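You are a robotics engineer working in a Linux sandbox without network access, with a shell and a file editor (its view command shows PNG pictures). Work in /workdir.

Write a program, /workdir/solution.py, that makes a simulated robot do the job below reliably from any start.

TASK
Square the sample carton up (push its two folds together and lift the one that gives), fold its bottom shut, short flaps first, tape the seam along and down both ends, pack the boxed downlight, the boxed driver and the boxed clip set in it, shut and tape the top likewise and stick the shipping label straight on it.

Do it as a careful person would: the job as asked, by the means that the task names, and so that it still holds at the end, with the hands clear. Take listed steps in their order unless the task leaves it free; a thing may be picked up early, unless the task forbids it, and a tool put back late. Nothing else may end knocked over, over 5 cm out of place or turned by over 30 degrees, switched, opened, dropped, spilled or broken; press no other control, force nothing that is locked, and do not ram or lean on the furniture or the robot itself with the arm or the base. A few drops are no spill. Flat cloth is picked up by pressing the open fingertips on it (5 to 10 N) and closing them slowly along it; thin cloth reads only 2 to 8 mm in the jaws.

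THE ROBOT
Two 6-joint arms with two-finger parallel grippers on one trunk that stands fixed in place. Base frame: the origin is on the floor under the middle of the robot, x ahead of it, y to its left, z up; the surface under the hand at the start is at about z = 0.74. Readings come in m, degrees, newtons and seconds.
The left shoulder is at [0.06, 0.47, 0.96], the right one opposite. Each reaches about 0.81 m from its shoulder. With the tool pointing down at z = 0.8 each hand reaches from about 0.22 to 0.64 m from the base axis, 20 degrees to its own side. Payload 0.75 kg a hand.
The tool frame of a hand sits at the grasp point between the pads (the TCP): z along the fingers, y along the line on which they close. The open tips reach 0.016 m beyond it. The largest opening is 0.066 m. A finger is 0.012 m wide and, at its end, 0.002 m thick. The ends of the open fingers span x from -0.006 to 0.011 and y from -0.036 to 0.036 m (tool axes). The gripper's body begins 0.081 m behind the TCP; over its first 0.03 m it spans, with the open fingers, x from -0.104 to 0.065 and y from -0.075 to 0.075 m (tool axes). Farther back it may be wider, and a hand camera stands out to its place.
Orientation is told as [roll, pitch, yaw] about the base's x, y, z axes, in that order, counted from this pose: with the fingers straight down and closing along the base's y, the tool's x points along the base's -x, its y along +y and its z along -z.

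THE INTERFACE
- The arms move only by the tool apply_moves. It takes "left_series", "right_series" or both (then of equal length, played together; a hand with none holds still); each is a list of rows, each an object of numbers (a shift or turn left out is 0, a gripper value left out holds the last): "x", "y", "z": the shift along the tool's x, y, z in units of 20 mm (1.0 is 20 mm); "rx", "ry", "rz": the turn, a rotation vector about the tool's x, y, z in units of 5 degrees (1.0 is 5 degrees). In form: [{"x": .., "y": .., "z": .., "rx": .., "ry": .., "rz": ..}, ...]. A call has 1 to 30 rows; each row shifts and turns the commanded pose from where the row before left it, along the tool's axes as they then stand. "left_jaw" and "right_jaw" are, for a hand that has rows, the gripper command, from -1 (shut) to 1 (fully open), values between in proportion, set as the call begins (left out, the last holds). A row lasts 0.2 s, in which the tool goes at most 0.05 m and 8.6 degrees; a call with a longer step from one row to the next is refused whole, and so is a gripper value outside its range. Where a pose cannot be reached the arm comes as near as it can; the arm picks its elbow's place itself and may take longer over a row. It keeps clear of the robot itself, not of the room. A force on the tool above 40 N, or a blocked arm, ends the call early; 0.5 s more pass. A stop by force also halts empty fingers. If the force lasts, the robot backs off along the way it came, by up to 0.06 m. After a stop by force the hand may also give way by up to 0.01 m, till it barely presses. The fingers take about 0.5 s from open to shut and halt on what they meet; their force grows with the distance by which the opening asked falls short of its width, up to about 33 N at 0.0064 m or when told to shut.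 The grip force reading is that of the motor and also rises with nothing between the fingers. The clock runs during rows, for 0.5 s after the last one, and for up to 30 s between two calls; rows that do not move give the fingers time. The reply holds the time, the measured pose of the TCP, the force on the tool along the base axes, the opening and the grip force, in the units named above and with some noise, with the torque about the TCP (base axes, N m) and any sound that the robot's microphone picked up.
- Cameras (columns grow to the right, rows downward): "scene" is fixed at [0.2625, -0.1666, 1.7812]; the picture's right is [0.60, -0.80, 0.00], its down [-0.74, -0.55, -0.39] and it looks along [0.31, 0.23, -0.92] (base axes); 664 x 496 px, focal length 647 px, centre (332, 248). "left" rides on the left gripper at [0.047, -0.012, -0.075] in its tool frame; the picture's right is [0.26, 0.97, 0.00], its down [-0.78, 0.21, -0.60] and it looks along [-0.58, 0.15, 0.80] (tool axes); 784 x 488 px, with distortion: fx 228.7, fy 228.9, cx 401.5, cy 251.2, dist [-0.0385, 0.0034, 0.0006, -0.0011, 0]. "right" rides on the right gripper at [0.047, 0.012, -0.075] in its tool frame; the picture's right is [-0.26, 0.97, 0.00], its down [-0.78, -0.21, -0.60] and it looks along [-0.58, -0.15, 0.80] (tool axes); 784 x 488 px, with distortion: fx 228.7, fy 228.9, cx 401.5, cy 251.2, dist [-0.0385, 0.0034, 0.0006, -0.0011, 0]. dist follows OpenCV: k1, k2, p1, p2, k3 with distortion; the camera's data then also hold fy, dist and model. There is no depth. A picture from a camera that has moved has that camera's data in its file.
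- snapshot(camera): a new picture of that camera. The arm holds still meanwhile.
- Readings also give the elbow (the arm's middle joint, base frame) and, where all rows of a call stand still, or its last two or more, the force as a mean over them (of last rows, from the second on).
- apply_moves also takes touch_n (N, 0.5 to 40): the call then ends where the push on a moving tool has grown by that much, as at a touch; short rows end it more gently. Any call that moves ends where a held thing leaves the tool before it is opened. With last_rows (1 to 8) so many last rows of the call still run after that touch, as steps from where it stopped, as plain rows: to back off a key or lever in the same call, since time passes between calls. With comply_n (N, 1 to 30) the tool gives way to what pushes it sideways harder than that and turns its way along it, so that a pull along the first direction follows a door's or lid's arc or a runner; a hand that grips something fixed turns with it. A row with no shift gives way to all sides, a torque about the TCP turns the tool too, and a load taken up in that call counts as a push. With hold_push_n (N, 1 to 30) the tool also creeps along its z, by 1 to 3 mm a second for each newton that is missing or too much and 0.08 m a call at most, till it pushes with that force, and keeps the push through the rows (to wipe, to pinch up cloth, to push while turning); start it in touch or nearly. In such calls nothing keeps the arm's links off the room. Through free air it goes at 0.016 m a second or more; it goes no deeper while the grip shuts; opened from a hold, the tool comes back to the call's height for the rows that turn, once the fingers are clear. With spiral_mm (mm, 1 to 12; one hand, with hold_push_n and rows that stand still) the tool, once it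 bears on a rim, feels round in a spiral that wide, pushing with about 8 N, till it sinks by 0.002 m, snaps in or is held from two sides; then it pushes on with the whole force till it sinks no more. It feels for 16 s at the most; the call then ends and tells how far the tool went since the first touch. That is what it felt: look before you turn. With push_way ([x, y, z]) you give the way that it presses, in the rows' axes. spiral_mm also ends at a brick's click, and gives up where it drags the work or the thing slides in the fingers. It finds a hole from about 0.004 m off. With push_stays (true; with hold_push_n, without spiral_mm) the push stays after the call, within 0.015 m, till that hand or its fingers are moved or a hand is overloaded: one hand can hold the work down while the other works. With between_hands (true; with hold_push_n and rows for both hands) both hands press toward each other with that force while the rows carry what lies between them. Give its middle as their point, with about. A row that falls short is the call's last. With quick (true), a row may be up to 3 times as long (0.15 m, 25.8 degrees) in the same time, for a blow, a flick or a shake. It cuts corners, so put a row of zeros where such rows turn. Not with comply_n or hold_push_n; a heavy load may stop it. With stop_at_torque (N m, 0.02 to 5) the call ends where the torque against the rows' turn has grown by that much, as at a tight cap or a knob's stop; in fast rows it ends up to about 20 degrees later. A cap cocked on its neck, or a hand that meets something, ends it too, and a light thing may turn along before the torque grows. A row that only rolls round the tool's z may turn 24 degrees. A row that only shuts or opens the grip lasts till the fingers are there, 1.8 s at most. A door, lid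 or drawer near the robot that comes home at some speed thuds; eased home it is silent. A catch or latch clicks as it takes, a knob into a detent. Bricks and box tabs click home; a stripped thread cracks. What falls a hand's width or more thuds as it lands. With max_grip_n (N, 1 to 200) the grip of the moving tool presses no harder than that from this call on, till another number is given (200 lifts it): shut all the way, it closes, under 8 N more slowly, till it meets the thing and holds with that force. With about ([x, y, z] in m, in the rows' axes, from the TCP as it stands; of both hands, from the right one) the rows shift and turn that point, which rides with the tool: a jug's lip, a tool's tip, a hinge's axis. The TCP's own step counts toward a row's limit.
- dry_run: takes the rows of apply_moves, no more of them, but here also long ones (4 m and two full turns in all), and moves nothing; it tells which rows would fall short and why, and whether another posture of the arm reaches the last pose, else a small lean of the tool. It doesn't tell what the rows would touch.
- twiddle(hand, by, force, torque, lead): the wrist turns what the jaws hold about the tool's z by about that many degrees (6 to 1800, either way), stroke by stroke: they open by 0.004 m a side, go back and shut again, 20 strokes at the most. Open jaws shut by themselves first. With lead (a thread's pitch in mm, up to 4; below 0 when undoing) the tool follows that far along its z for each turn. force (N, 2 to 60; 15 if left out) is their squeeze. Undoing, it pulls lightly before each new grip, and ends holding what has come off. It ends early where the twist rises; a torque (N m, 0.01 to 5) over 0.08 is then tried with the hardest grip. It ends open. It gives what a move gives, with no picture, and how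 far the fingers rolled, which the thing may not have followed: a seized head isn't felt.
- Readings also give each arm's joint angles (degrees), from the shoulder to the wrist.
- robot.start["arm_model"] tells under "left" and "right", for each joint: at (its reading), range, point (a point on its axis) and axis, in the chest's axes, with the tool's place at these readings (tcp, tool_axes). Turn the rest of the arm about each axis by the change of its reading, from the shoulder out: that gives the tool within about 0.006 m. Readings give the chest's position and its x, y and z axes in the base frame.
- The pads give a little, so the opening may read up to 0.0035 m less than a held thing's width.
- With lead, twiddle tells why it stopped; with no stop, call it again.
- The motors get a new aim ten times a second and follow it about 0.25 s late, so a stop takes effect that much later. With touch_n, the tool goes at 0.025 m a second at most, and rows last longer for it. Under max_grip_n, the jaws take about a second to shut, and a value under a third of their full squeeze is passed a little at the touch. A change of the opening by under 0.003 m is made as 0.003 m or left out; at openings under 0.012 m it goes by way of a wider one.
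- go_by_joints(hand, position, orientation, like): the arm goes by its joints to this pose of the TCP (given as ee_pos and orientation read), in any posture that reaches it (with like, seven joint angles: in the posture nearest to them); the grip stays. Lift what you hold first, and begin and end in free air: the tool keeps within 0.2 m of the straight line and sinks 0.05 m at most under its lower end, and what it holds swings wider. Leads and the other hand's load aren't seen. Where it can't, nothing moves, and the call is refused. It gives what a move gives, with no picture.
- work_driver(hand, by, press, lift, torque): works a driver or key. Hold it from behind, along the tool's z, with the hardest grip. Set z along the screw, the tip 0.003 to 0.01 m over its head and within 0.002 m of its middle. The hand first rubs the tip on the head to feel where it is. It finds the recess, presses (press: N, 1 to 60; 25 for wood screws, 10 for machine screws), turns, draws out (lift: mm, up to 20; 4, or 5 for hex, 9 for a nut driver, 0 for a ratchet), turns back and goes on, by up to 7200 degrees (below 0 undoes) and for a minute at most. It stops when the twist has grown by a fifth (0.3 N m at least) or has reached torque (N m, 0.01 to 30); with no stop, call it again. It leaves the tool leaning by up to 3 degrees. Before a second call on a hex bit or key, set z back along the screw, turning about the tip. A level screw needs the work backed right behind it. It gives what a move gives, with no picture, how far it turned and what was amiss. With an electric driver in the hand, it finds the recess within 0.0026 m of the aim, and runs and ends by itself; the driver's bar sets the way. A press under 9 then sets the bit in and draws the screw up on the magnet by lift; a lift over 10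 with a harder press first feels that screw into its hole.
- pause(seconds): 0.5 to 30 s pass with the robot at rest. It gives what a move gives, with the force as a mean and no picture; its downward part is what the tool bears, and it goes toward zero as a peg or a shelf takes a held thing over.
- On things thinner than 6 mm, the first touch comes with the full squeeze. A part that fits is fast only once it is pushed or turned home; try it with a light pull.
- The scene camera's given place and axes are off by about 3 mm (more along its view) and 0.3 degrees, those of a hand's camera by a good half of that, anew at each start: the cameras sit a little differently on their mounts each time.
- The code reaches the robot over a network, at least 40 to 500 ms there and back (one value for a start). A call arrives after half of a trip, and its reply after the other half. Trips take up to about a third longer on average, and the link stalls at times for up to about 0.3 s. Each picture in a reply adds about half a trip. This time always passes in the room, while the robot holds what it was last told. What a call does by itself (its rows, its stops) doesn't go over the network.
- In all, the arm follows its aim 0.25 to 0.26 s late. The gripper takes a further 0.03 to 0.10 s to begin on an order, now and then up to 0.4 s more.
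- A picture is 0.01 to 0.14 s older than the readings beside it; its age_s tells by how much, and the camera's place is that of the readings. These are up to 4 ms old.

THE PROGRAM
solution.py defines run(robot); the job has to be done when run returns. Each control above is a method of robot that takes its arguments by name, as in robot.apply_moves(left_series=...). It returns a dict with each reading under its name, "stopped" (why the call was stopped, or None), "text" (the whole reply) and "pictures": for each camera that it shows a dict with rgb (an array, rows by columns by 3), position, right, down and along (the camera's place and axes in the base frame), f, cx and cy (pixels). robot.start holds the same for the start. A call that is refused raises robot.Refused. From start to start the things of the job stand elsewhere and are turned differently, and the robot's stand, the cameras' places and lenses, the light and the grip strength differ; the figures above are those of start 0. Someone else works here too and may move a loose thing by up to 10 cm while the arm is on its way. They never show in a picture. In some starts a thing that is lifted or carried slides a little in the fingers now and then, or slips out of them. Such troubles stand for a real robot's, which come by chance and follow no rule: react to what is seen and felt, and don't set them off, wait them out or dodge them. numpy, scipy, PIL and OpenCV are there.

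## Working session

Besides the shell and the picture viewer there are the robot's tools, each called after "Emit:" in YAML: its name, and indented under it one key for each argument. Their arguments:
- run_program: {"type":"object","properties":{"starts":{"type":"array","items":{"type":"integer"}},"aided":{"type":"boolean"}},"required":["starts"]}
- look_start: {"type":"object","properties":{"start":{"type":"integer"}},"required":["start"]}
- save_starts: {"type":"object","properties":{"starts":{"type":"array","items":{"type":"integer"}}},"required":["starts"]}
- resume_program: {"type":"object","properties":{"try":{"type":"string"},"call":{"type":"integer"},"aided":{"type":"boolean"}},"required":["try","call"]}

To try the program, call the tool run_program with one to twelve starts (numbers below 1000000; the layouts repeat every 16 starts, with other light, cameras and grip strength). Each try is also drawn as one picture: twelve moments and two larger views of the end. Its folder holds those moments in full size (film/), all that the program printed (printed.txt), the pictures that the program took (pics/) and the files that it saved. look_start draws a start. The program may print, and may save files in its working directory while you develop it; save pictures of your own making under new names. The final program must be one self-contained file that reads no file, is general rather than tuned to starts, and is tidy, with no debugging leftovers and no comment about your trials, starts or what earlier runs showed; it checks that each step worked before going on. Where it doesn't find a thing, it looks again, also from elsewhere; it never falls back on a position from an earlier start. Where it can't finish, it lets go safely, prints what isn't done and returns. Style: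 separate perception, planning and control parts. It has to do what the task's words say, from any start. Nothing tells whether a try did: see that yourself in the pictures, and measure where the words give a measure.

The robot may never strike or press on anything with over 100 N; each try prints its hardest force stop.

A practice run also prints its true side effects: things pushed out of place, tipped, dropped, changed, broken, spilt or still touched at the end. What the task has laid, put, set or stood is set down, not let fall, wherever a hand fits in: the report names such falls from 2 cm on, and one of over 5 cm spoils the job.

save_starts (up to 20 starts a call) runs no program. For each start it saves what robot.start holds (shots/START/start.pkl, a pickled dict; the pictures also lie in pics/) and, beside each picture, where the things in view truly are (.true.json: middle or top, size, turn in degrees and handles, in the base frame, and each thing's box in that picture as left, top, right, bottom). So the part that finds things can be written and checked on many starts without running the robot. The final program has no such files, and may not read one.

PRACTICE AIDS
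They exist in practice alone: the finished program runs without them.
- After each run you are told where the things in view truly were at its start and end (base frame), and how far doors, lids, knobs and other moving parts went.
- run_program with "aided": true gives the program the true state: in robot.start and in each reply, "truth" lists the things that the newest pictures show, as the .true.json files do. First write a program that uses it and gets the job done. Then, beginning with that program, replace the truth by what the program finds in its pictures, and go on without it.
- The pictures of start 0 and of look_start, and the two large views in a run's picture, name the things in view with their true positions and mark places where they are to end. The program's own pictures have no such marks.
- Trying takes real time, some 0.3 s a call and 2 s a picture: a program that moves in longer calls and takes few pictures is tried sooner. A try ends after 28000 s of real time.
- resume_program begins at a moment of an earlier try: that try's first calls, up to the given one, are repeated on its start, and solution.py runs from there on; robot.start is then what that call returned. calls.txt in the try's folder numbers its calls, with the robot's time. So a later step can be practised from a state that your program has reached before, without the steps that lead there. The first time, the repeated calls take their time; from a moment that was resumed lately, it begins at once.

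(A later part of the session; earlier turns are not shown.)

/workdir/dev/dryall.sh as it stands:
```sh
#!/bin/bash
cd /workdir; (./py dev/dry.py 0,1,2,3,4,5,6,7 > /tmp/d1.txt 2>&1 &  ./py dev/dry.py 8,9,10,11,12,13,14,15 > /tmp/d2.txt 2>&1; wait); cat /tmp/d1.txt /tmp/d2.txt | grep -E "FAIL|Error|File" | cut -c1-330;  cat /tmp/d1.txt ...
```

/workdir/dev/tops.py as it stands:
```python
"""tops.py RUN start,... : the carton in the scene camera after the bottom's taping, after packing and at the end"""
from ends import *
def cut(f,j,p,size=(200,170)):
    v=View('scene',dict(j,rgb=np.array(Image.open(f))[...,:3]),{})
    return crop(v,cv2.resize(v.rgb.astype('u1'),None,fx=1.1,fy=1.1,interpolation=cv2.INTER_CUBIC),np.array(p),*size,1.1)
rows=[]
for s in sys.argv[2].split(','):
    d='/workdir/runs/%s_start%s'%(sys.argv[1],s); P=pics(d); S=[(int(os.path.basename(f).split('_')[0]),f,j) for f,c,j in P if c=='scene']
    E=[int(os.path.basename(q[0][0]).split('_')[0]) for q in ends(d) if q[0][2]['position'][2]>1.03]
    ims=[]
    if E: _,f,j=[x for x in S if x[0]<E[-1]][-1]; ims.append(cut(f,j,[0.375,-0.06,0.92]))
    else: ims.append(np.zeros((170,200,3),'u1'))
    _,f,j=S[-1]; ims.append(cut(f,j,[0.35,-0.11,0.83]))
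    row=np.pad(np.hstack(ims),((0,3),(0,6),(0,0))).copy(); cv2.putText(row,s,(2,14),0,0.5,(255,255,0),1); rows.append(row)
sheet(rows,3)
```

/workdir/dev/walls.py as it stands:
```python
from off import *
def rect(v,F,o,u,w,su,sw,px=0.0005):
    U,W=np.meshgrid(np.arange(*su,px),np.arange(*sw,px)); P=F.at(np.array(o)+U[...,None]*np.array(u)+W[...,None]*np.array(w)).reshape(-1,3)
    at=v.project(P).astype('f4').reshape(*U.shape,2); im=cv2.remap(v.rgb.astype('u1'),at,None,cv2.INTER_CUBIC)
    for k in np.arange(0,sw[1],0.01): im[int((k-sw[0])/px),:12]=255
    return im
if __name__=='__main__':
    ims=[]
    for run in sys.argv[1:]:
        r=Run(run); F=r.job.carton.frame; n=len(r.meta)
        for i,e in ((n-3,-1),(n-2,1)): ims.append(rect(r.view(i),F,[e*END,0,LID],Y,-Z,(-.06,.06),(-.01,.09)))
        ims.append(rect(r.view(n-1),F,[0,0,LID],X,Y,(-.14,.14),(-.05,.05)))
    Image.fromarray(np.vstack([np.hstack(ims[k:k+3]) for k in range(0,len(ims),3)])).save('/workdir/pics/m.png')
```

```bash
cd /workdir; bash dev/dryall.sh
```

```text
B near (pick_box) 30 x5;B near (set_down) 31 x4;G left (tape_top) 10 x32;hands (dab) 9 x16;hands (fold_short_flaps) 2 x32;hands (press) 4 x32;l carton (put_in) -2 x48;l downlight (overbend) 6 x2;l downlight (tumble) 5 x1;l fixt (bend_far_flap) 8 x14;l fixt (pick_box) 8 x3;l joint (pick_box) 4 x1;r carton (lay_label) -1 x16;r fixt (lay_label) 8 x6;r joint (pick_box) 3 x1;r sing (tape_top) 6 x3;
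```

```bash
cd /workdir; cp dev/final.py solution.py; cp dev/final.py dev/final_120.py; rm -rf dev/src_120; cp -r dev/src dev/src_120; python3 -c "import ast;ast.parse(open('solution.py').read())"; wc solution.py; grep -c "#dev\|DEV\." solution.py
```

```text
  3142  18562 155997 solution.py
0
```

Emit:
run_program:
  starts: [444,451,452,453,454,455,456,457,458,459,460,464]

```text
start 444: the program ran to its end; ended at 2127 s after 877 calls; force stops 0; side effects: none; picture: runs/120_start444/film.png
truly, at the start (base frame, m): sample carton middle [0.427, -0.102, 0.742], turned -88.0 degrees; boxed downlight middle [0.651, 0.137, 0.761], turned 67.0 degrees; sample carton inside top [0.382, -0.104, 0.828], turned -88.0 degrees; boxed driver middle [0.413, 0.124, 0.756], turned 97.0 degrees; boxed clip set middle [0.547, 0.334, 0.755], turned 90.0 degrees; shipping label middle [0.713, -0.28, 0.815], turned -70.0 degrees; sample carton back bottom flap middle [0.339, -0.275, 0.752], turned to 0.0 degrees (shut 90.0, open 0.0); sample carton back wall middle [0.433, -0.272, 0.752], turned to 178.0 degrees (shut 90.0, open 0.0); sample carton front bottom flap middle [0.333, -0.106, 0.742], turned to 0.0 degrees (shut 90.0, open 0.0); sample carton left bottom flap middle [0.336, -0.07, 0.749], turned to 0.0 degrees (shut 90.0, open 0.0); sample carton left wall middle [0.425, -0.067, 0.749], turned to 2.0 degrees (shut 90.0, open 0.0); sample carton back top flap middle [0.527, -0.269, 0.752], turned to 0.0 degrees (shut 90.0, open 0.0); sample carton front top flap middle [0.521, -0.099, 0.742], turned to 0.0 degrees (shut 90.0, open 0.0); sample carton left top flap middle [0.515, -0.064, 0.749], turned to 0.0 degrees (shut 90.0, open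 0.0); red tape gun middle [0.54, -0.461, 0.769], turned -9.0 degrees; label feeder middle [0.737, -0.271, 0.777], turned -70.0 degrees
truly, at the end (base frame, m): sample carton middle [0.381, -0.121, 0.792], turned 150.0 degrees; shipping label middle [0.402, -0.079, 0.845], turned -120.0 degrees
truly, parts that move: sample carton back bottom flap turns from 90 (shut) to 0 (open) degrees: 0 at the start, -0.3 to 90.4 on the way, 89.7 at the end; sample carton back wall turns from 90 (shut) to 0 (open) degrees: 178 at the start, 45 to 178 on the way, 92 at the end; sample carton front bottom flap turns from 90 (shut) to 0 (open) degrees: 0 at the start, -0.1 to 90.4 on the way, 90 at the end; sample carton left bottom flap turns from 90 (shut) to 0 (open) degrees: 0 at the start, 0 to 153.4 on the way, 89.7 at the end; sample carton left wall turns from 90 (shut) to 0 (open) degrees: 2 at the start, 2 to 135 on the way, 88 at the end; sample carton back top flap turns from 90 (shut) to 0 (open) degrees: 0 at the start, -1.9 to 90.3 on the way, 89.9 at the end; sample carton front top flap turns from 90 (shut) to 0 (open) degrees: 0 at the start, -2.3 to 90.3 on the way, 90.1 at the end; sample carton left top flap turns from 90 (shut) to 0 (open) degrees: 0 at the start, 0 to 124.4 on the way, 89.8 at the end
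The carton is packed, taped and labelled.

start 451: the program ran to its end; ended at 1687 s after 825 calls; force stops 0; side effects: none; picture: runs/120_start451/film.png
truly, at the start (base frame, m): sample carton middle [0.375, -0.019, 0.742], turned -90.0 degrees; boxed downlight middle [0.511, 0.307, 0.761], turned -18.0 degrees; sample carton inside top [0.33, -0.019, 0.828], turned -90.0 degrees; boxed driver middle [0.406, 0.17, 0.756], turned 120.0 degrees; boxed clip set middle [0.256, 0.273, 0.755], turned -83.0 degrees; shipping label middle [0.61, -0.304, 0.815], turned -90.0 degrees; sample carton back wall middle [0.375, -0.189, 0.752], turned to 178.0 degrees (shut 90.0, open 0.0); sample carton back bottom flap middle [0.281, -0.189, 0.752], turned to 0.0 degrees (shut 90.0, open 0.0); sample carton front bottom flap middle [0.281, -0.019, 0.742], turned to 0.0 degrees (shut 90.0, open 0.0); sample carton left bottom flap middle [0.285, 0.016, 0.749], turned to 0.0 degrees (shut 90.0, open 0.0); sample carton left wall middle [0.375, 0.016, 0.749], turned to 2.0 degrees (shut 90.0, open 0.0); sample carton back top flap middle [0.469, -0.189, 0.752], turned to 0.0 degrees (shut 90.0, open 0.0); sample carton front top flap middle [0.469, -0.019, 0.742], turned to 0.0 degrees (shut 90.0, open 0.0); sample carton left top flap middle [0.465, 0.016, 0.749], turned to 0.0 degrees (shut 90.0, open 0.0); red tape gun middle [0.399, -0.457, 0.769], turned 5.0 degrees; label feeder middle [0.636, -0.304, 0.777], turned -90.0 degrees
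truly, at the end (base frame, m): sample carton middle [0.343, -0.123, 0.792], turned 151.0 degrees; shipping label middle [0.364, -0.082, 0.845], turned -120.0 degrees; red tape gun middle [0.395, -0.456, 0.769], turned 5.0 degrees
truly, parts that move: sample carton back wall turns from 90 (shut) to 0 (open) degrees: 178 at the start, 45 to 178 on the way, 91.7 at the end; sample carton back bottom flap turns from 90 (shut) to 0 (open) degrees: 0 at the start, -0.2 to 90.4 on the way, 89.7 at the end; sample carton front bottom flap turns from 90 (shut) to 0 (open) degrees: 0 at the start, -0.3 to 90.4 on the way, 90 at the end; sample carton left bottom flap turns from 90 (shut) to 0 (open) degrees: 0 at the start, 0 to 153.8 on the way, 89.7 at the end; sample carton left wall turns from 90 (shut) to 0 (open) degrees: 2 at the start, 2 to 135 on the way, 88.3 at the end; sample carton back top flap turns from 90 (shut) to 0 (open) degrees: 0 at the start, -1.6 to 90.3 on the way, 89.9 at the end; sample carton front top flap turns from 90 (shut) to 0 (open) degrees: 0 at the start, -3.2 to 90.3 on the way, 90.1 at the end; sample carton left top flap turns from 90 (shut) to 0 (open) degrees: 0 at the start, 0 to 123.1 on the way, 89.9 at the end
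Trouble: the downlight has been moved
The carton is packed, taped and labelled.

start 452: the program ran to its end; ended at 1814 s after 876 calls; force stops 0; side effects: none; picture: runs/120_start452/film.png
truly, at the start (base frame, m): sample carton middle [0.394, -0.026, 0.742], turned -96.0 degrees; boxed downlight middle [0.493, 0.248, 0.761], turned -69.0 degrees; sample carton inside top [0.35, -0.021, 0.828], turned -96.0 degrees; boxed driver middle [0.589, 0.053, 0.756], turned 93.0 degrees; boxed clip set middle [0.275, 0.23, 0.755], turned 177.0 degrees; shipping label middle [0.584, -0.246, 0.815], turned -89.0 degrees; sample carton front bottom flap middle [0.301, -0.016, 0.742], turned to 0.0 degrees (shut 90.0, open 0.0); sample carton back bottom flap middle [0.282, -0.185, 0.752], turned to 0.0 degrees (shut 90.0, open 0.0); sample carton left bottom flap middle [0.308, 0.019, 0.749], turned to 0.0 degrees (shut 90.0, open 0.0); sample carton left wall middle [0.398, 0.009, 0.749], turned to 2.0 degrees (shut 90.0, open 0.0); sample carton left top flap middle [0.487, -0.001, 0.749], turned to 0.0 degrees (shut 90.0, open 0.0); sample carton back wall middle [0.376, -0.195, 0.752], turned to 178.0 degrees (shut 90.0, open 0.0); leaflet middle [0.73, 0.047, 0.873], turned -91.0 degrees; sample carton front top flap middle [0.487, -0.036, 0.742], turned to 0.0 degrees (shut 90.0, open 0.0); sample carton back top flap middle [0.469, -0.205, 0.752], turned to 0.0 degrees (shut 90.0, open 0.0)
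truly, at the end (base frame, m): sample carton middle [0.345, -0.122, 0.792], turned 151.0 degrees; shipping label middle [0.364, -0.079, 0.845], turned -119.0 degrees; red tape gun middle [0.453, -0.437, 0.769], turned 8.0 degrees
truly, parts that move: sample carton front bottom flap turns from 90 (shut) to 0 (open) degrees: 0 at the start, -0.2 to 90.4 on the way, 90 at the end; sample carton back bottom flap turns from 90 (shut) to 0 (open) degrees: 0 at the start, -0.3 to 90.4 on the way, 89.8 at the end; sample carton left bottom flap turns from 90 (shut) to 0 (open) degrees: 0 at the start, 0 to 154.1 on the way, 89.7 at the end; sample carton left wall turns from 90 (shut) to 0 (open) degrees: 2 at the start, 2 to 135 on the way, 87.9 at the end; sample carton left top flap turns from 90 (shut) to 0 (open) degrees: 0 at the start, 0 to 123.4 on the way, 89.8 at the end; sample carton back wall turns from 90 (shut) to 0 (open) degrees: 178 at the start, 45 to 178 on the way, 92.1 at the end; sample carton front top flap turns from 90 (shut) to 0 (open) degrees: 0 at the start, -2.2 to 90.3 on the way, 90.1 at the end; sample carton back top flap turns from 90 (shut) to 0 (open) degrees: 0 at the start, -3.5 to 90.3 on the way, 89.9 at the end
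The carton is packed, taped and labelled.

start 453: the program ran to its end; ended at 1668 s after 820 calls; force stops 0; side effects: none; picture: runs/120_start453/film.png
truly, at the start (base frame, m): sample carton middle [0.375, 0.131, 0.742], turned -90.0 degrees; boxed downlight middle [0.588, 0.186, 0.761], turned -106.0 degrees; sample carton inside top [0.33, 0.131, 0.828], turned -90.0 degrees; boxed driver middle [0.493, 0.364, 0.756], turned 97.0 degrees; boxed clip set middle [0.281, 0.358, 0.755], turned -4.0 degrees; shipping label middle [0.61, -0.154, 0.815], turned -90.0 degrees; sample carton back bottom flap middle [0.281, -0.039, 0.752], turned to 0.0 degrees (shut 90.0, open 0.0); sample carton left wall middle [0.375, 0.166, 0.749], turned to 2.0 degrees (shut 90.0, open 0.0); sample carton left top flap middle [0.465, 0.166, 0.749], turned to 0.0 degrees (shut 90.0, open 0.0); sample carton back wall middle [0.375, -0.039, 0.752], turned to 178.0 degrees (shut 90.0, open 0.0); sample carton left bottom flap middle [0.285, 0.166, 0.749], turned to 0.0 degrees (shut 90.0, open 0.0); sample carton front top flap middle [0.469, 0.131, 0.742], turned to 0.0 degrees (shut 90.0, open 0.0); sample carton front bottom flap middle [0.281, 0.131, 0.742], turned to 0.0 degrees (shut 90.0, open 0.0); sample carton back top flap middle [0.469, -0.039, 0.752], turned to 0.0 degrees (shut 90.0, open 0.0); leaflet middle [0.764, 0.206, 0.873], turned -90.0 degrees; red tape gun middle [0.399, -0.307, 0.769], turned 5.0 degrees
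truly, at the end (base frame, m): sample carton middle [0.34, -0.069, 0.792], turned 150.0 degrees; shipping label middle [0.356, -0.024, 0.845], turned -120.0 degrees; red tape gun middle [0.397, -0.3, 0.769], turned 6.0 degrees
truly, parts that move: sample carton back bottom flap turns from 90 (shut) to 0 (open) degrees: 0 at the start, -0.3 to 90.4 on the way, 90 at the end; sample carton left wall turns from 90 (shut) to 0 (open) degrees: 2 at the start, 2 to 135 on the way, 87.8 at the end; sample carton left top flap turns from 90 (shut) to 0 (open) degrees: 0 at the start, 0 to 124.4 on the way, 89.9 at the end; sample carton back wall turns from 90 (shut) to 0 (open) degrees: 178 at the start, 45 to 178 on the way, 92.2 at the end; sample carton left bottom flap turns from 90 (shut) to 0 (open) degrees: 0 at the start, 0 to 153.5 on the way, 89.7 at the end; sample carton front top flap turns from 90 (shut) to 0 (open) degrees: 0 at the start, -1.6 to 90.3 on the way, 90.1 at the end; sample carton front bottom flap turns from 90 (shut) to 0 (open) degrees: 0 at the start, -0.4 to 90.4 on the way, 90 at the end; sample carton back top flap turns from 90 (shut) to 0 (open) degrees: 0 at the start, -0.9 to 90.3 on the way, 89.9 at the end
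The carton is packed, taped and labelled.

start 454: the program ran to its end; ended at 1743 s after 852 calls; force stops 0; side effects: none; picture: runs/120_start454/film.png
truly, at the start (base frame, m): sample carton middle [0.425, -0.069, 0.742], turned -90.0 degrees; boxed downlight middle [0.558, 0.236, 0.761], turned 100.0 degrees; sample carton inside top [0.38, -0.069, 0.828], turned -90.0 degrees; boxed driver middle [0.455, 0.196, 0.756], turned -94.0 degrees; boxed clip set middle [0.348, 0.267, 0.755], turned -172.0 degrees; shipping label middle [0.66, -0.354, 0.815], turned -90.0 degrees; sample carton front bottom flap middle [0.331, -0.069, 0.742], turned to 0.0 degrees (shut 90.0, open 0.0); sample carton left bottom flap middle [0.335, -0.034, 0.749], turned to 0.0 degrees (shut 90.0, open 0.0); sample carton left wall middle [0.425, -0.034, 0.749], turned to 2.0 degrees (shut 90.0, open 0.0); sample carton back bottom flap middle [0.331, -0.239, 0.752], turned to 0.0 degrees (shut 90.0, open 0.0); sample carton back wall middle [0.425, -0.239, 0.752], turned to 178.0 degrees (shut 90.0, open 0.0); sample carton left top flap middle [0.515, -0.034, 0.749], turned to 0.0 degrees (shut 90.0, open 0.0); sample carton front top flap middle [0.519, -0.069, 0.742], turned to 0.0 degrees (shut 90.0, open 0.0); sample carton back top flap middle [0.519, -0.239, 0.752], turned to 0.0 degrees (shut 90.0, open 0.0)
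truly, at the end (base frame, m): sample carton middle [0.347, -0.118, 0.792], turned 150.0 degrees; shipping label middle [0.364, -0.074, 0.845], turned -120.0 degrees; red tape gun middle [0.444, -0.507, 0.769], turned 8.0 degrees
truly, parts that move: sample carton front bottom flap turns from 90 (shut) to 0 (open) degrees: 0 at the start, -0.3 to 90.4 on the way, 90 at the end; sample carton left bottom flap turns from 90 (shut) to 0 (open) degrees: 0 at the start, 0 to 154.5 on the way, 89.7 at the end; sample carton left wall turns from 90 (shut) to 0 (open) degrees: 2 at the start, 2 to 135 on the way, 88.2 at the end; sample carton back bottom flap turns from 90 (shut) to 0 (open) degrees: 0 at the start, 0 to 90.4 on the way, 90 at the end; sample carton back wall turns from 90 (shut) to 0 (open) degrees: 178 at the start, 45 to 178 on the way, 91.8 at the end; sample carton left top flap turns from 90 (shut) to 0 (open) degrees: 0 at the start, 0 to 121.8 on the way, 89.9 at the end; sample carton front top flap turns from 90 (shut) to 0 (open) degrees: 0 at the start, -2.6 to 90.3 on the way, 90.1 at the end; sample carton back top flap turns from 90 (shut) to 0 (open) degrees: 0 at the start, -3.7 to 90.3 on the way, 89.9 at the end
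The carton is packed, taped and labelled.

start 455: the program ran to its end; ended at 2041 s after 856 calls; force stops 0; side effects: none; picture: runs/120_start455/film.png
truly, at the start (base frame, m): sample carton middle [0.407, -0.105, 0.742], turned -85.0 degrees; boxed downlight middle [0.489, 0.127, 0.761], turned 63.0 degrees; sample carton inside top [0.362, -0.109, 0.828], turned -85.0 degrees; boxed driver middle [0.293, 0.184, 0.756], turned -12.0 degrees; boxed clip set middle [0.301, 0.083, 0.755], turned -99.0 degrees; shipping label middle [0.67, -0.392, 0.815], turned -99.0 degrees; sample carton left wall middle [0.404, -0.07, 0.749], turned to 2.0 degrees (shut 90.0, open 0.0); sample carton left bottom flap middle [0.314, -0.078, 0.749], turned to 0.0 degrees (shut 90.0, open 0.0); sample carton back bottom flap middle [0.327, -0.283, 0.752], turned to 0.0 degrees (shut 90.0, open 0.0); sample carton back wall middle [0.421, -0.275, 0.752], turned to 178.0 degrees (shut 90.0, open 0.0); sample carton left top flap middle [0.493, -0.063, 0.749], turned to 0.0 degrees (shut 90.0, open 0.0); sample carton front bottom flap middle [0.313, -0.113, 0.742], turned to 0.0 degrees (shut 90.0, open 0.0); sample carton back top flap middle [0.514, -0.267, 0.752], turned to 0.0 degrees (shut 90.0, open 0.0); sample carton front top flap middle [0.5, -0.098, 0.742], turned to 0.0 degrees (shut 90.0, open 0.0); leaflet middle [0.739, -0.026, 0.873], turned -94.0 degrees
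truly, at the end (base frame, m): sample carton middle [0.348, -0.12, 0.792], turned 151.0 degrees; shipping label middle [0.365, -0.076, 0.845], turned -119.0 degrees; red tape gun middle [0.372, -0.592, 0.769], turned 14.0 degrees
truly, parts that move: sample carton left wall turns from 90 (shut) to 0 (open) degrees: 2 at the start, 2 to 135 on the way, 87.7 at the end; sample carton left bottom flap turns from 90 (shut) to 0 (open) degrees: 0 at the start, 0 to 154.5 on the way, 89.7 at the end; sample carton back bottom flap turns from 90 (shut) to 0 (open) degrees: 0 at the start, -0.3 to 90.4 on the way, 90 at the end; sample carton back wall turns from 90 (shut) to 0 (open) degrees: 178 at the start, 45 to 178 on the way, 92.3 at the end; sample carton left top flap turns from 90 (shut) to 0 (open) degrees: 0 at the start, 0 to 120.5 on the way, 89.8 at the end; sample carton front bottom flap turns from 90 (shut) to 0 (open) degrees: 0 at the start, 0 to 90.4 on the way, 90 at the end; sample carton back top flap turns from 90 (shut) to 0 (open) degrees: 0 at the start, -3.6 to 90.3 on the way, 89.9 at the end; sample carton front top flap turns from 90 (shut) to 0 (open) degrees: 0 at the start, -2.2 to 90.3 on the way, 90 at the end
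The carton is packed, taped and labelled.

start 456: the program ran to its end; ended at 1995 s after 829 calls; force stops 0; side effects: none; picture: runs/120_start456/film.png
truly, at the start (base frame, m): sample carton middle [0.391, -0.049, 0.742], turned -79.0 degrees; boxed downlight middle [0.553, 0.284, 0.761], turned 2.0 degrees; sample carton inside top [0.347, -0.058, 0.828], turned -79.0 degrees; boxed driver middle [0.575, 0.043, 0.756], turned -52.0 degrees; boxed clip set middle [0.278, 0.346, 0.755], turned -19.0 degrees; shipping label middle [0.628, -0.265, 0.815], turned -97.0 degrees; sample carton left bottom flap middle [0.296, -0.032, 0.749], turned to 0.0 degrees (shut 90.0, open 0.0); sample carton front bottom flap middle [0.299, -0.067, 0.742], turned to 0.0 degrees (shut 90.0, open 0.0); sample carton left wall middle [0.385, -0.015, 0.749], turned to 2.0 degrees (shut 90.0, open 0.0); sample carton back bottom flap middle [0.33, -0.234, 0.752], turned to 0.0 degrees (shut 90.0, open 0.0); sample carton left top flap middle [0.473, 0.002, 0.749], turned to 0.0 degrees (shut 90.0, open 0.0); sample carton back wall middle [0.423, -0.216, 0.752], turned to 178.0 degrees (shut 90.0, open 0.0); sample carton front top flap middle [0.483, -0.032, 0.742], turned to 0.0 degrees (shut 90.0, open 0.0); sample carton back top flap middle [0.515, -0.199, 0.752], turned to 0.0 degrees (shut 90.0, open 0.0)
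truly, at the end (base frame, m): sample carton middle [0.349, -0.122, 0.792], turned 150.0 degrees; shipping label middle [0.365, -0.077, 0.845], turned -120.0 degrees; red tape gun middle [0.489, -0.483, 0.769], turned -6.0 degrees
truly, parts that move: sample carton left bottom flap turns from 90 (shut) to 0 (open) degrees: 0 at the start, 0 to 154.8 on the way, 89.7 at the end; sample carton front bottom flap turns from 90 (shut) to 0 (open) degrees: 0 at the start, 0 to 90.4 on the way, 90 at the end; sample carton left wall turns from 90 (shut) to 0 (open) degrees: 2 at the start, 2 to 135 on the way, 88 at the end; sample carton back bottom flap turns from 90 (shut) to 0 (open) degrees: 0 at the start, 0 to 90.4 on the way, 89.7 at the end; sample carton left top flap turns from 90 (shut) to 0 (open) degrees: 0 at the start, 0 to 124.4 on the way, 89.9 at the end; sample carton back wall turns from 90 (shut) to 0 (open) degrees: 178 at the start, 45 to 178 on the way, 92 at the end; sample carton front top flap turns from 90 (shut) to 0 (open) degrees: 0 at the start, -2.3 to 90.3 on the way, 90.1 at the end; sample carton back top flap turns from 90 (shut) to 0 (open) degrees: 0 at the start, -1.8 to 90.3 on the way, 89.9 at the end
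The carton is packed, taped and labelled.

start 457: the program ran to its end; ended at 1945 s after 856 calls; force stops 0; side effects: none; picture: runs/120_start457/film.png
truly, at the start (base frame, m): boxed downlight middle [0.545, 0.195, 0.761], turned -158.0 degrees; sample carton inside top [0.33, -0.019, 0.828], turned -90.0 degrees; boxed driver middle [0.396, 0.333, 0.756], turned -171.0 degrees; boxed clip set middle [0.391, 0.218, 0.755], turned 64.0 degrees; shipping label middle [0.61, -0.304, 0.815], turned -90.0 degrees; sample carton back wall middle [0.375, -0.189, 0.752], turned to 178.0 degrees (shut 90.0, open 0.0); sample carton back bottom flap middle [0.281, -0.189, 0.752], turned to 0.0 degrees (shut 90.0, open 0.0); sample carton front bottom flap middle [0.281, -0.019, 0.742], turned to 0.0 degrees (shut 90.0, open 0.0); sample carton left wall middle [0.375, 0.016, 0.749], turned to 2.0 degrees (shut 90.0, open 0.0); sample carton left bottom flap middle [0.285, 0.016, 0.749], turned to 0.0 degrees (shut 90.0, open 0.0); sample carton back top flap middle [0.469, -0.189, 0.752], turned to 0.0 degrees (shut 90.0, open 0.0); sample carton front top flap middle [0.469, -0.019, 0.742], turned to 0.0 degrees (shut 90.0, open 0.0); sample carton left top flap middle [0.465, 0.016, 0.749], turned to 0.0 degrees (shut 90.0, open 0.0); red tape gun middle [0.399, -0.457, 0.769], turned 5.0 degrees; label feeder middle [0.636, -0.304, 0.777], turned -90.0 degrees
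truly, at the end (base frame, m): sample carton middle [0.347, -0.119, 0.792], turned 150.0 degrees; shipping label middle [0.366, -0.078, 0.845], turned -120.0 degrees; red tape gun middle [0.389, -0.455, 0.769], turned 5.0 degrees
truly, parts that move: sample carton back wall turns from 90 (shut) to 0 (open) degrees: 178 at the start, 45 to 178 on the way, 92.2 at the end; sample carton back bottom flap turns from 90 (shut) to 0 (open) degrees: 0 at the start, -0.4 to 90.4 on the way, 89.8 at the end; sample carton front bottom flap turns from 90 (shut) to 0 (open) degrees: 0 at the start, -0.1 to 90.4 on the way, 90 at the end; sample carton left wall turns from 90 (shut) to 0 (open) degrees: 2 at the start, 2 to 135 on the way, 87.8 at the end; sample carton left bottom flap turns from 90 (shut) to 0 (open) degrees: 0 at the start, 0 to 153.7 on the way, 89.7 at the end; sample carton back top flap turns from 90 (shut) to 0 (open) degrees: 0 at the start, -1.7 to 90.3 on the way, 89.9 at the end; sample carton front top flap turns from 90 (shut) to 0 (open) degrees: 0 at the start, -2.6 to 90.3 on the way, 90.1 at the end; sample carton left top flap turns from 90 (shut) to 0 (open) degrees: 0 at the start, 0 to 124.4 on the way, 89.9 at the end
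The carton is packed, taped and labelled.

start 458: the program ran to its end; ended at 1762 s after 848 calls; force stops 0; side effects: none; picture: runs/120_start458/film.png
truly, at the start (base frame, m): boxed downlight middle [0.457, 0.318, 0.761], turned -152.0 degrees; sample carton inside top [0.43, -0.012, 0.828], turned -97.0 degrees; boxed driver middle [0.287, 0.178, 0.756], turned -74.0 degrees; boxed clip set middle [0.296, 0.343, 0.755], turned 62.0 degrees; shipping label middle [0.635, -0.248, 0.815], turned -100.0 degrees; sample carton back bottom flap middle [0.361, -0.175, 0.752], turned to 0.0 degrees (shut 90.0, open 0.0); sample carton front bottom flap middle [0.381, -0.006, 0.742], turned to 0.0 degrees (shut 90.0, open 0.0); sample carton back wall middle [0.454, -0.186, 0.752], turned to 178.0 degrees (shut 90.0, open 0.0); sample carton left bottom flap middle [0.389, 0.028, 0.749], turned to 0.0 degrees (shut 90.0, open 0.0); sample carton left wall middle [0.478, 0.018, 0.749], turned to 2.0 degrees (shut 90.0, open 0.0); sample carton back top flap middle [0.547, -0.197, 0.752], turned to 0.0 degrees (shut 90.0, open 0.0); sample carton front top flap middle [0.567, -0.028, 0.742], turned to 0.0 degrees (shut 90.0, open 0.0); sample carton left top flap middle [0.567, 0.007, 0.749], turned to 0.0 degrees (shut 90.0, open 0.0); label feeder middle [0.661, -0.252, 0.777], turned -100.0 degrees
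truly, at the end (base frame, m): sample carton middle [0.346, -0.116, 0.792], turned 151.0 degrees; shipping label middle [0.366, -0.075, 0.845], turned -120.0 degrees
truly, parts that move: sample carton back bottom flap turns from 90 (shut) to 0 (open) degrees: 0 at the start, -0.1 to 90.4 on the way, 89.7 at the end; sample carton front bottom flap turns from 90 (shut) to 0 (open) degrees: 0 at the start, -0.2 to 90.4 on the way, 90 at the end; sample carton back wall turns from 90 (shut) to 0 (open) degrees: 178 at the start, 45 to 178 on the way, 92.1 at the end; sample carton left bottom flap turns from 90 (shut) to 0 (open) degrees: 0 at the start, 0 to 153.8 on the way, 89.8 at the end; sample carton left wall turns from 90 (shut) to 0 (open) degrees: 2 at the start, 2 to 135 on the way, 87.9 at the end; sample carton back top flap turns from 90 (shut) to 0 (open) degrees: 0 at the start, -1.9 to 90.3 on the way, 89.9 at the end; sample carton front top flap turns from 90 (shut) to 0 (open) degrees: 0 at the start, -2.3 to 90.3 on the way, 90.2 at the end; sample carton left top flap turns from 90 (shut) to 0 (open) degrees: 0 at the start, 0 to 122.6 on the way, 89.9 at the end
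The carton is packed, taped and labelled.

start 459: the program ran to its end; ended at 2208 s after 898 calls; force stops 0; side effects: none; picture: runs/120_start459/film.png
truly, at the start (base frame, m): sample carton middle [0.378, 0.009, 0.742], turned -102.0 degrees; boxed downlight middle [0.495, 0.324, 0.761], turned -60.0 degrees; sample carton inside top [0.334, 0.018, 0.828], turned -102.0 degrees; boxed driver middle [0.305, 0.422, 0.756], turned 6.0 degrees; boxed clip set middle [0.321, 0.292, 0.755], turned -37.0 degrees; shipping label middle [0.66, -0.255, 0.815], turned -91.0 degrees; sample carton back bottom flap middle [0.251, -0.138, 0.752], turned to 0.0 degrees (shut 90.0, open 0.0); sample carton front bottom flap middle [0.286, 0.028, 0.742], turned to 0.0 degrees (shut 90.0, open 0.0); sample carton back wall middle [0.343, -0.158, 0.752], turned to 178.0 degrees (shut 90.0, open 0.0); sample carton left bottom flap middle [0.297, 0.062, 0.749], turned to 0.0 degrees (shut 90.0, open 0.0); sample carton left wall middle [0.385, 0.043, 0.749], turned to 2.0 degrees (shut 90.0, open 0.0); sample carton back top flap middle [0.434, -0.177, 0.752], turned to 0.0 degrees (shut 90.0, open 0.0); sample carton front top flap middle [0.469, -0.011, 0.742], turned to 0.0 degrees (shut 90.0, open 0.0); sample carton left top flap middle [0.473, 0.025, 0.749], turned to 0.0 degrees (shut 90.0, open 0.0); leaflet middle [0.727, 0.136, 0.873], turned -86.0 degrees
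truly, at the end (base frame, m): sample carton middle [0.342, -0.12, 0.792], turned 150.0 degrees; shipping label middle [0.359, -0.075, 0.845], turned -119.0 degrees; red tape gun middle [0.427, -0.428, 0.769], turned -17.0 degrees
truly, parts that move: sample carton back bottom flap turns from 90 (shut) to 0 (open) degrees: 0 at the start, -0.3 to 90.4 on the way, 90 at the end; sample carton front bottom flap turns from 90 (shut) to 0 (open) degrees: 0 at the start, -0.3 to 90.4 on the way, 90 at the end; sample carton back wall turns from 90 (shut) to 0 (open) degrees: 178 at the start, 45 to 178 on the way, 92.1 at the end; sample carton left bottom flap turns from 90 (shut) to 0 (open) degrees: 0 at the start, 0 to 153.5 on the way, 89.7 at the end; sample carton left wall turns from 90 (shut) to 0 (open) degrees: 2 at the start, 2 to 135 on the way, 87.9 at the end; sample carton back top flap turns from 90 (shut) to 0 (open) degrees: 0 at the start, -1.6 to 90.3 on the way, 89.9 at the end; sample carton front top flap turns from 90 (shut) to 0 (open) degrees: 0 at the start, -4.1 to 90.3 on the way, 90.1 at the end; sample carton left top flap turns from 90 (shut) to 0 (open) degrees: 0 at the start, 0 to 124.1 on the way, 90 at the end
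Trouble: a move was stopped: stopped in row 6 (left hand): the held thing left the tool; the commanded pose is now the measured one
Trouble: a move was stopped: stopped in row 11 (right hand): the held thing left the tool; the commanded pose is now the measured one
The carton is packed, taped and labelled.

start 460: the program ran to its end; ended at 1857 s after 855 calls; force stops 0; side effects: none; picture: runs/120_start460/film.png
truly, at the start (base frame, m): sample carton middle [0.427, -0.102, 0.742], turned -88.0 degrees; boxed downlight middle [0.651, 0.137, 0.761], turned 67.0 degrees; sample carton inside top [0.382, -0.104, 0.828], turned -88.0 degrees; boxed driver middle [0.413, 0.124, 0.756], turned 97.0 degrees; boxed clip set middle [0.547, 0.334, 0.755], turned 90.0 degrees; shipping label middle [0.713, -0.28, 0.815], turned -70.0 degrees; sample carton back bottom flap middle [0.339, -0.275, 0.752], turned to 0.0 degrees (shut 90.0, open 0.0); sample carton back wall middle [0.433, -0.272, 0.752], turned to 178.0 degrees (shut 90.0, open 0.0); sample carton front bottom flap middle [0.333, -0.106, 0.742], turned to 0.0 degrees (shut 90.0, open 0.0); sample carton left bottom flap middle [0.336, -0.07, 0.749], turned to 0.0 degrees (shut 90.0, open 0.0); sample carton left wall middle [0.425, -0.067, 0.749], turned to 2.0 degrees (shut 90.0, open 0.0); sample carton back top flap middle [0.527, -0.269, 0.752], turned to 0.0 degrees (shut 90.0, open 0.0); sample carton front top flap middle [0.521, -0.099, 0.742], turned to 0.0 degrees (shut 90.0, open 0.0); sample carton left top flap middle [0.515, -0.064, 0.749], turned to 0.0 degrees (shut 90.0, open 0.0); red tape gun middle [0.54, -0.461, 0.769], turned -9.0 degrees; label feeder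 middle [0.737, -0.271, 0.777], turned -70.0 degrees
truly, at the end (base frame, m): sample carton middle [0.379, -0.118, 0.792], turned 150.0 degrees; shipping label middle [0.398, -0.077, 0.845], turned -120.0 degrees
truly, parts that move: sample carton back bottom flap turns from 90 (shut) to 0 (open) degrees: 0 at the start, -0.4 to 90.4 on the way, 89.7 at the end; sample carton back wall turns from 90 (shut) to 0 (open) degrees: 178 at the start, 45 to 178 on the way, 92.1 at the end; sample carton front bottom flap turns from 90 (shut) to 0 (open) degrees: 0 at the start, -0.4 to 90.4 on the way, 90 at the end; sample carton left bottom flap turns from 90 (shut) to 0 (open) degrees: 0 at the start, 0 to 154.2 on the way, 89.7 at the end; sample carton left wall turns from 90 (shut) to 0 (open) degrees: 2 at the start, 2 to 135 on the way, 87.9 at the end; sample carton back top flap turns from 90 (shut) to 0 (open) degrees: 0 at the start, -4.7 to 90.3 on the way, 89.9 at the end; sample carton front top flap turns from 90 (shut) to 0 (open) degrees: 0 at the start, -2.6 to 90.3 on the way, 90.1 at the end; sample carton left top flap turns from 90 (shut) to 0 (open) degrees: 0 at the start, 0 to 123.9 on the way, 89.9 at the end
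The carton is packed, taped and labelled.

start 464: the program ran to its end; ended at 1720 s after 817 calls; force stops 0; side effects: none; picture: runs/120_start464/film.png
truly, at the start (base frame, m): sample carton middle [0.475, 0.081, 0.742], turned -90.0 degrees; boxed downlight middle [0.659, 0.42, 0.761], turned 134.0 degrees; sample carton inside top [0.43, 0.081, 0.828], turned -90.0 degrees; boxed driver middle [0.39, 0.306, 0.756], turned -177.0 degrees; boxed clip set middle [0.688, 0.228, 0.755], turned -43.0 degrees; shipping label middle [0.71, -0.204, 0.815], turned -90.0 degrees; sample carton back bottom flap middle [0.381, -0.089, 0.752], turned to 0.0 degrees (shut 90.0, open 0.0); sample carton back wall middle [0.475, -0.089, 0.752], turned to 178.0 degrees (shut 90.0, open 0.0); sample carton front bottom flap middle [0.381, 0.081, 0.742], turned to 0.0 degrees (shut 90.0, open 0.0); sample carton left bottom flap middle [0.385, 0.116, 0.749], turned to 0.0 degrees (shut 90.0, open 0.0); sample carton left wall middle [0.475, 0.116, 0.749], turned to 2.0 degrees (shut 90.0, open 0.0); sample carton back top flap middle [0.569, -0.089, 0.752], turned to 0.0 degrees (shut 90.0, open 0.0); sample carton front top flap middle [0.569, 0.081, 0.742], turned to 0.0 degrees (shut 90.0, open 0.0); sample carton left top flap middle [0.565, 0.116, 0.749], turned to 0.0 degrees (shut 90.0, open 0.0); red tape gun middle [0.499, -0.357, 0.769], turned 5.0 degrees
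truly, at the end (base frame, m): sample carton middle [0.38, -0.115, 0.792], turned 150.0 degrees; shipping label middle [0.397, -0.067, 0.845], turned -119.0 degrees
truly, parts that move: sample carton back bottom flap turns from 90 (shut) to 0 (open) degrees: 0 at the start, -0.4 to 90.4 on the way, 89.8 at the end; sample carton back wall turns from 90 (shut) to 0 (open) degrees: 178 at the start, 45 to 178 on the way, 92.3 at the end; sample carton front bottom flap turns from 90 (shut) to 0 (open) degrees: 0 at the start, 0 to 90.4 on the way, 90 at the end; sample carton left bottom flap turns from 90 (shut) to 0 (open) degrees: 0 at the start, 0 to 153.9 on the way, 89.7 at the end; sample carton left wall turns from 90 (shut) to 0 (open) degrees: 2 at the start, 2 to 135 on the way, 87.7 at the end; sample carton back top flap turns from 90 (shut) to 0 (open) degrees: 0 at the start, -1.9 to 90.3 on the way, 90 at the end; sample carton front top flap turns from 90 (shut) to 0 (open) degrees: 0 at the start, -1.8 to 90.3 on the way, 90.1 at the end; sample carton left top flap turns from 90 (shut) to 0 (open) degrees: 0 at the start, 0 to 121.4 on the way, 89.9 at the end
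The carton is packed, taped and labelled.
```

```bash
cd /workdir; ./py dev/tops.py 120 444,451,452,453,454,455,456,457,458,459,460,464; cp pics/m.png pics/m_tops.png; ./py dev/ends.py 120 444,451,452,453,454,455,456,457,458,459,460,464; cp pics/m.png pics/m_ends.png; ls -la pics/m_*.png
```

```text
444 ['472_right.png', '847_right.png']
451 ['398_right.png', '787_right.png']
452 ['459_right.png', '839_right.png']
453 ['409_right.png', '783_right.png']
454 ['458_right.png', '812_right.png']
455 ['464_right.png', '829_right.png']
456 ['424_right.png', '793_right.png']
457 ['447_right.png', '822_right.png']
458 ['438_right.png', '811_right.png']
459 ['416_right.png', '870_right.png']
460 ['458_right.png', '822_right.png']
464 ['408_right.png', '781_right.png']
-rw-r--r-- 1 agent agent  965145 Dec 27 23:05 pics/m_ends.png
-rw-r--r-- 1 agent agent 1146663 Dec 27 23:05 pics/m_tops.png
```

View /workdir/pics/m_tops.png

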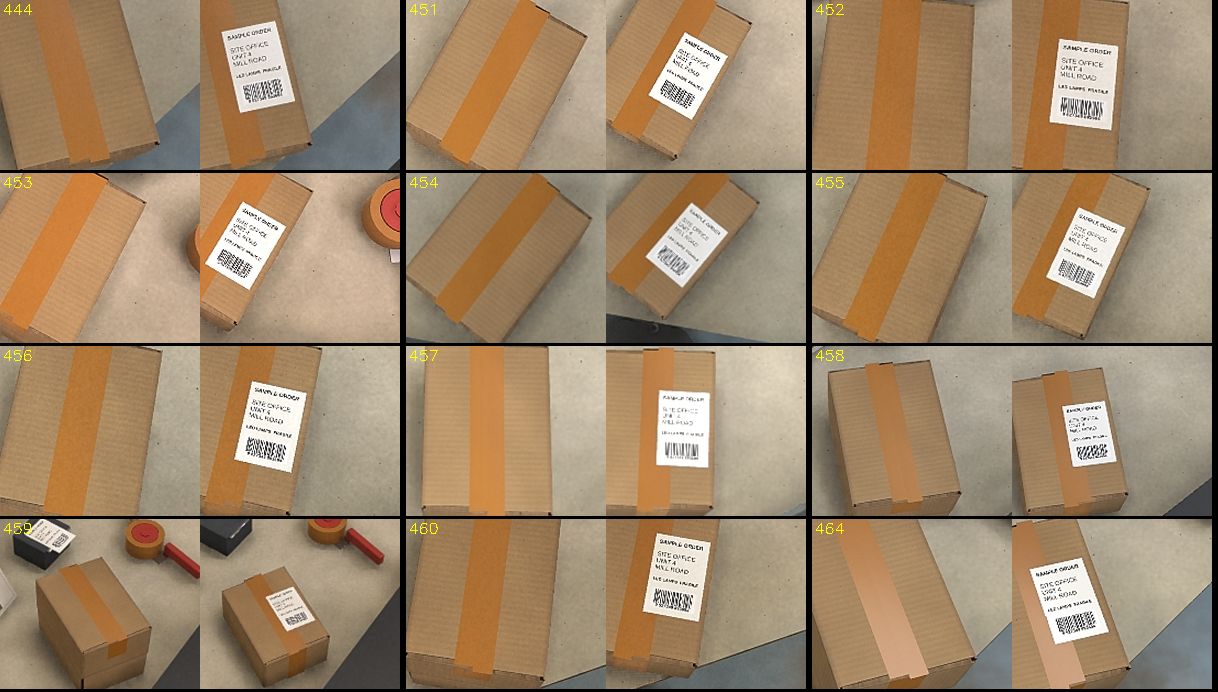

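View /workdir/pics/m_ends.png

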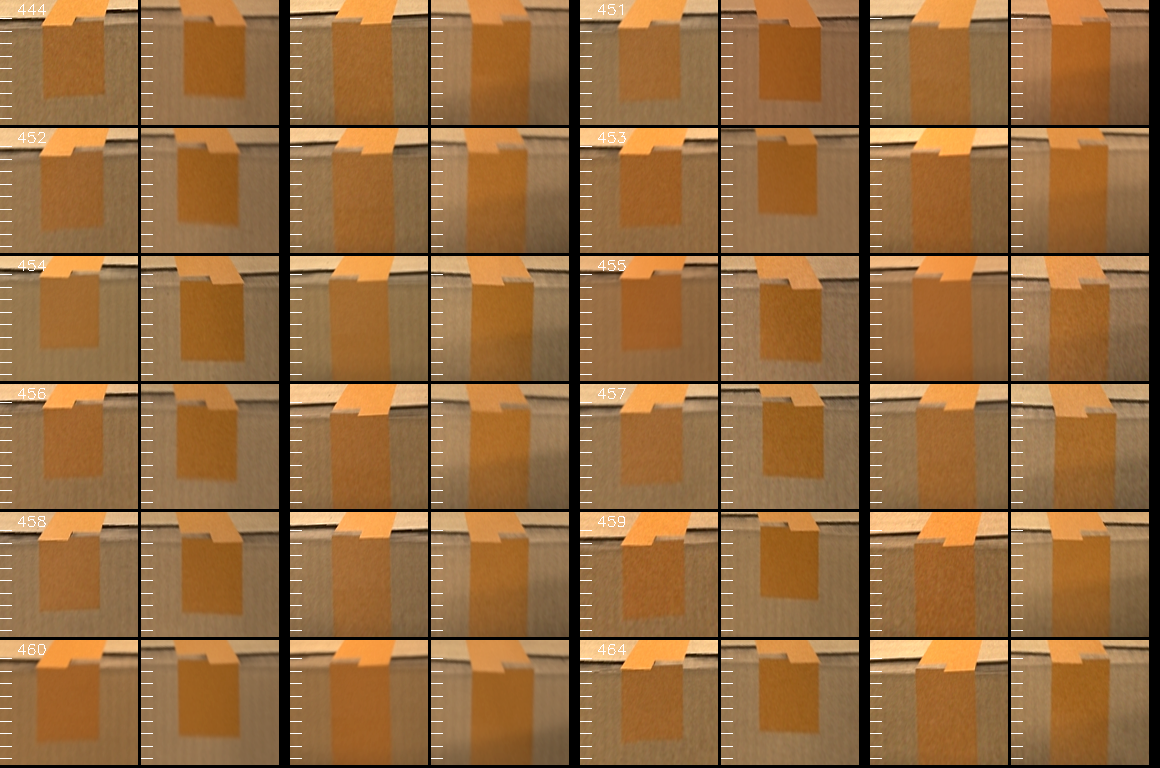

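```bash
cd /workdir; grep -n "left the tool" runs/120_start459/calls.txt | cut -c1-250; head -c 600 runs/120_start459/calls.txt; ls runs/120_start459/pics | grep png | tr '\n' ' ' | cut -c1-3000
```

```text
1 0.2 s snapshot
2 2.5 s go_by_joints
3 5.3 s go_by_joints
4 7.1 s pause
5 7.6 s snapshot
6 8.2 s snapshot
7 9.0 s snapshot
8 12.0 s apply_moves
9 13.8 s pause
10 14.2 s snapshot
11 17.7 s apply_moves
12 19.4 s pause
13 19.9 s snapshot
14 23.0 s apply_moves
15 24.7 s pause
16 25.1 s snapshot
17 28.6 s apply_moves
18 30.4 s pause
19 30.8 s snapshot
20 34.2 s apply_moves
21 36.0 s pause
22 36.3 s snapshot
23 39.0 s apply_moves
24 40.7 s pause
25 41.1 s snapshot
26 44.0 s apply_moves
27 45.8 s pause
28 46.2 s snapshot
29 50.3 s apply_moves
30 52.0 s pause
31 52.4 s snapshot
32 54.9 s apply_moves
000_left.png 000_right.png 000_scene.png 001_scene.png 006_scene.png 007_left.png 008_right.png 012_left.png 016_left.png 020_left.png 024_left.png 028_left.png 031_left.png 035_left.png 040_left.png 043_left.png 050_right.png 055_right.png 059_right.png 063_right.png 067_right.png 070_right.png 074_right.png 079_right.png 082_right.png 088_scene.png 089_left.png 090_right.png 091_scene.png 092_left.png 093_right.png 097_scene.png 098_left.png 099_right.png 102_left.png 119_scene.png 120_left.png 121_right.png 125_scene.png 126_left.png 127_right.png 146_scene.png 147_left.png 148_right.png 172_scene.png 173_left.png 174_right.png 197_scene.png 198_left.png 199_right.png 216_scene.png 217_left.png 218_right.png 238_scene.png 239_left.png 240_right.png 254_scene.png 255_left.png 256_right.png 275_scene.png 276_left.png 277_right.png 297_scene.png 298_right.png 299_scene.png 300_right.png 304_scene.png 305_right.png 314_right.png 315_scene.png 319_right.png 320_scene.png 328_right.png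 329_scene.png 338_right.png 339_scene.png 355_right.png 356_scene.png 362_right.png 363_scene.png 377_right.png 378_scene.png 392_right.png 393_scene.png 396_right.png 397_scene.png 408_scene.png 409_left.png 410_right.png 411_scene.png 412_left.png 413_right.png 416_right.png 419_right.png 424_left.png 427_left.png 448_scene.png 449_left.png 450_right.png 451_scene.png 452_left.png 453_right.png 454_scene.png 455_left.png 456_right.png 459_scene.png 460_left.png 461_right.png 464_left.png 470_scene.png 471_right.png 484_scene.png 485_left.png 486_right.png 490_scene.png 491_left.png 492_right.png 493_scene.png 494_left.png 495_right.png 498_scene.png 499_left.png 500_right.png 506_left.png 513_scene.png 514_right.png 522_scene.png 523_left.png 524_right.png 528_scene.png 529_left.png 530_right.png 531_scene.png 532_left.png 533_right.png 536_scene.png 537_left.png 538_right.png 541_left.png 554_scene.png 555_left.png 556_right.png 557_scene.png 558_left.png 559_right.png 560_scene.png 561_left.png 562_right.png 566_scene.png 567_left.png 568_right.png 571_left.png 577_scene.png 578_right.png 587_scene.png 588_left.png 589_right.png 605_scene.png 606_left.png 607_right.png 623_scene.png 624_left.png 625_right.png 638_scene.png 639_left.png 640_right.png 667_scene.png 668_left.png 669_right.png 686_scene.png 687_right.png 688_scene.png 689_right.png 693_scene.png 694_right.png 703_right.png 704_scene.png 708_right.png 709_scene.png 722_right.png 723_scene.png 730_right.png 731_scene.png 747_right.png 748_scene.png 754_right.png 755_scene.png 768_right.png 769_scene.png 782_right.png 783_scene.png 790_scene.png 791_left.png 792_right.png 793_scene.png 794_left.png 795_right.png 798_right.png 801_right.png 804_right.png 807_right.png 812_right.png 816_scene.png 817_left.png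 818_right.png 829_scene.png 830_left.png 831_right.png 834_right.png 847_scene.png 848_left.png 849_right.png 852_right.png 862_scene.png 863_left.png 864_right.png 865_scene.png 866_left.png 867_righ
```

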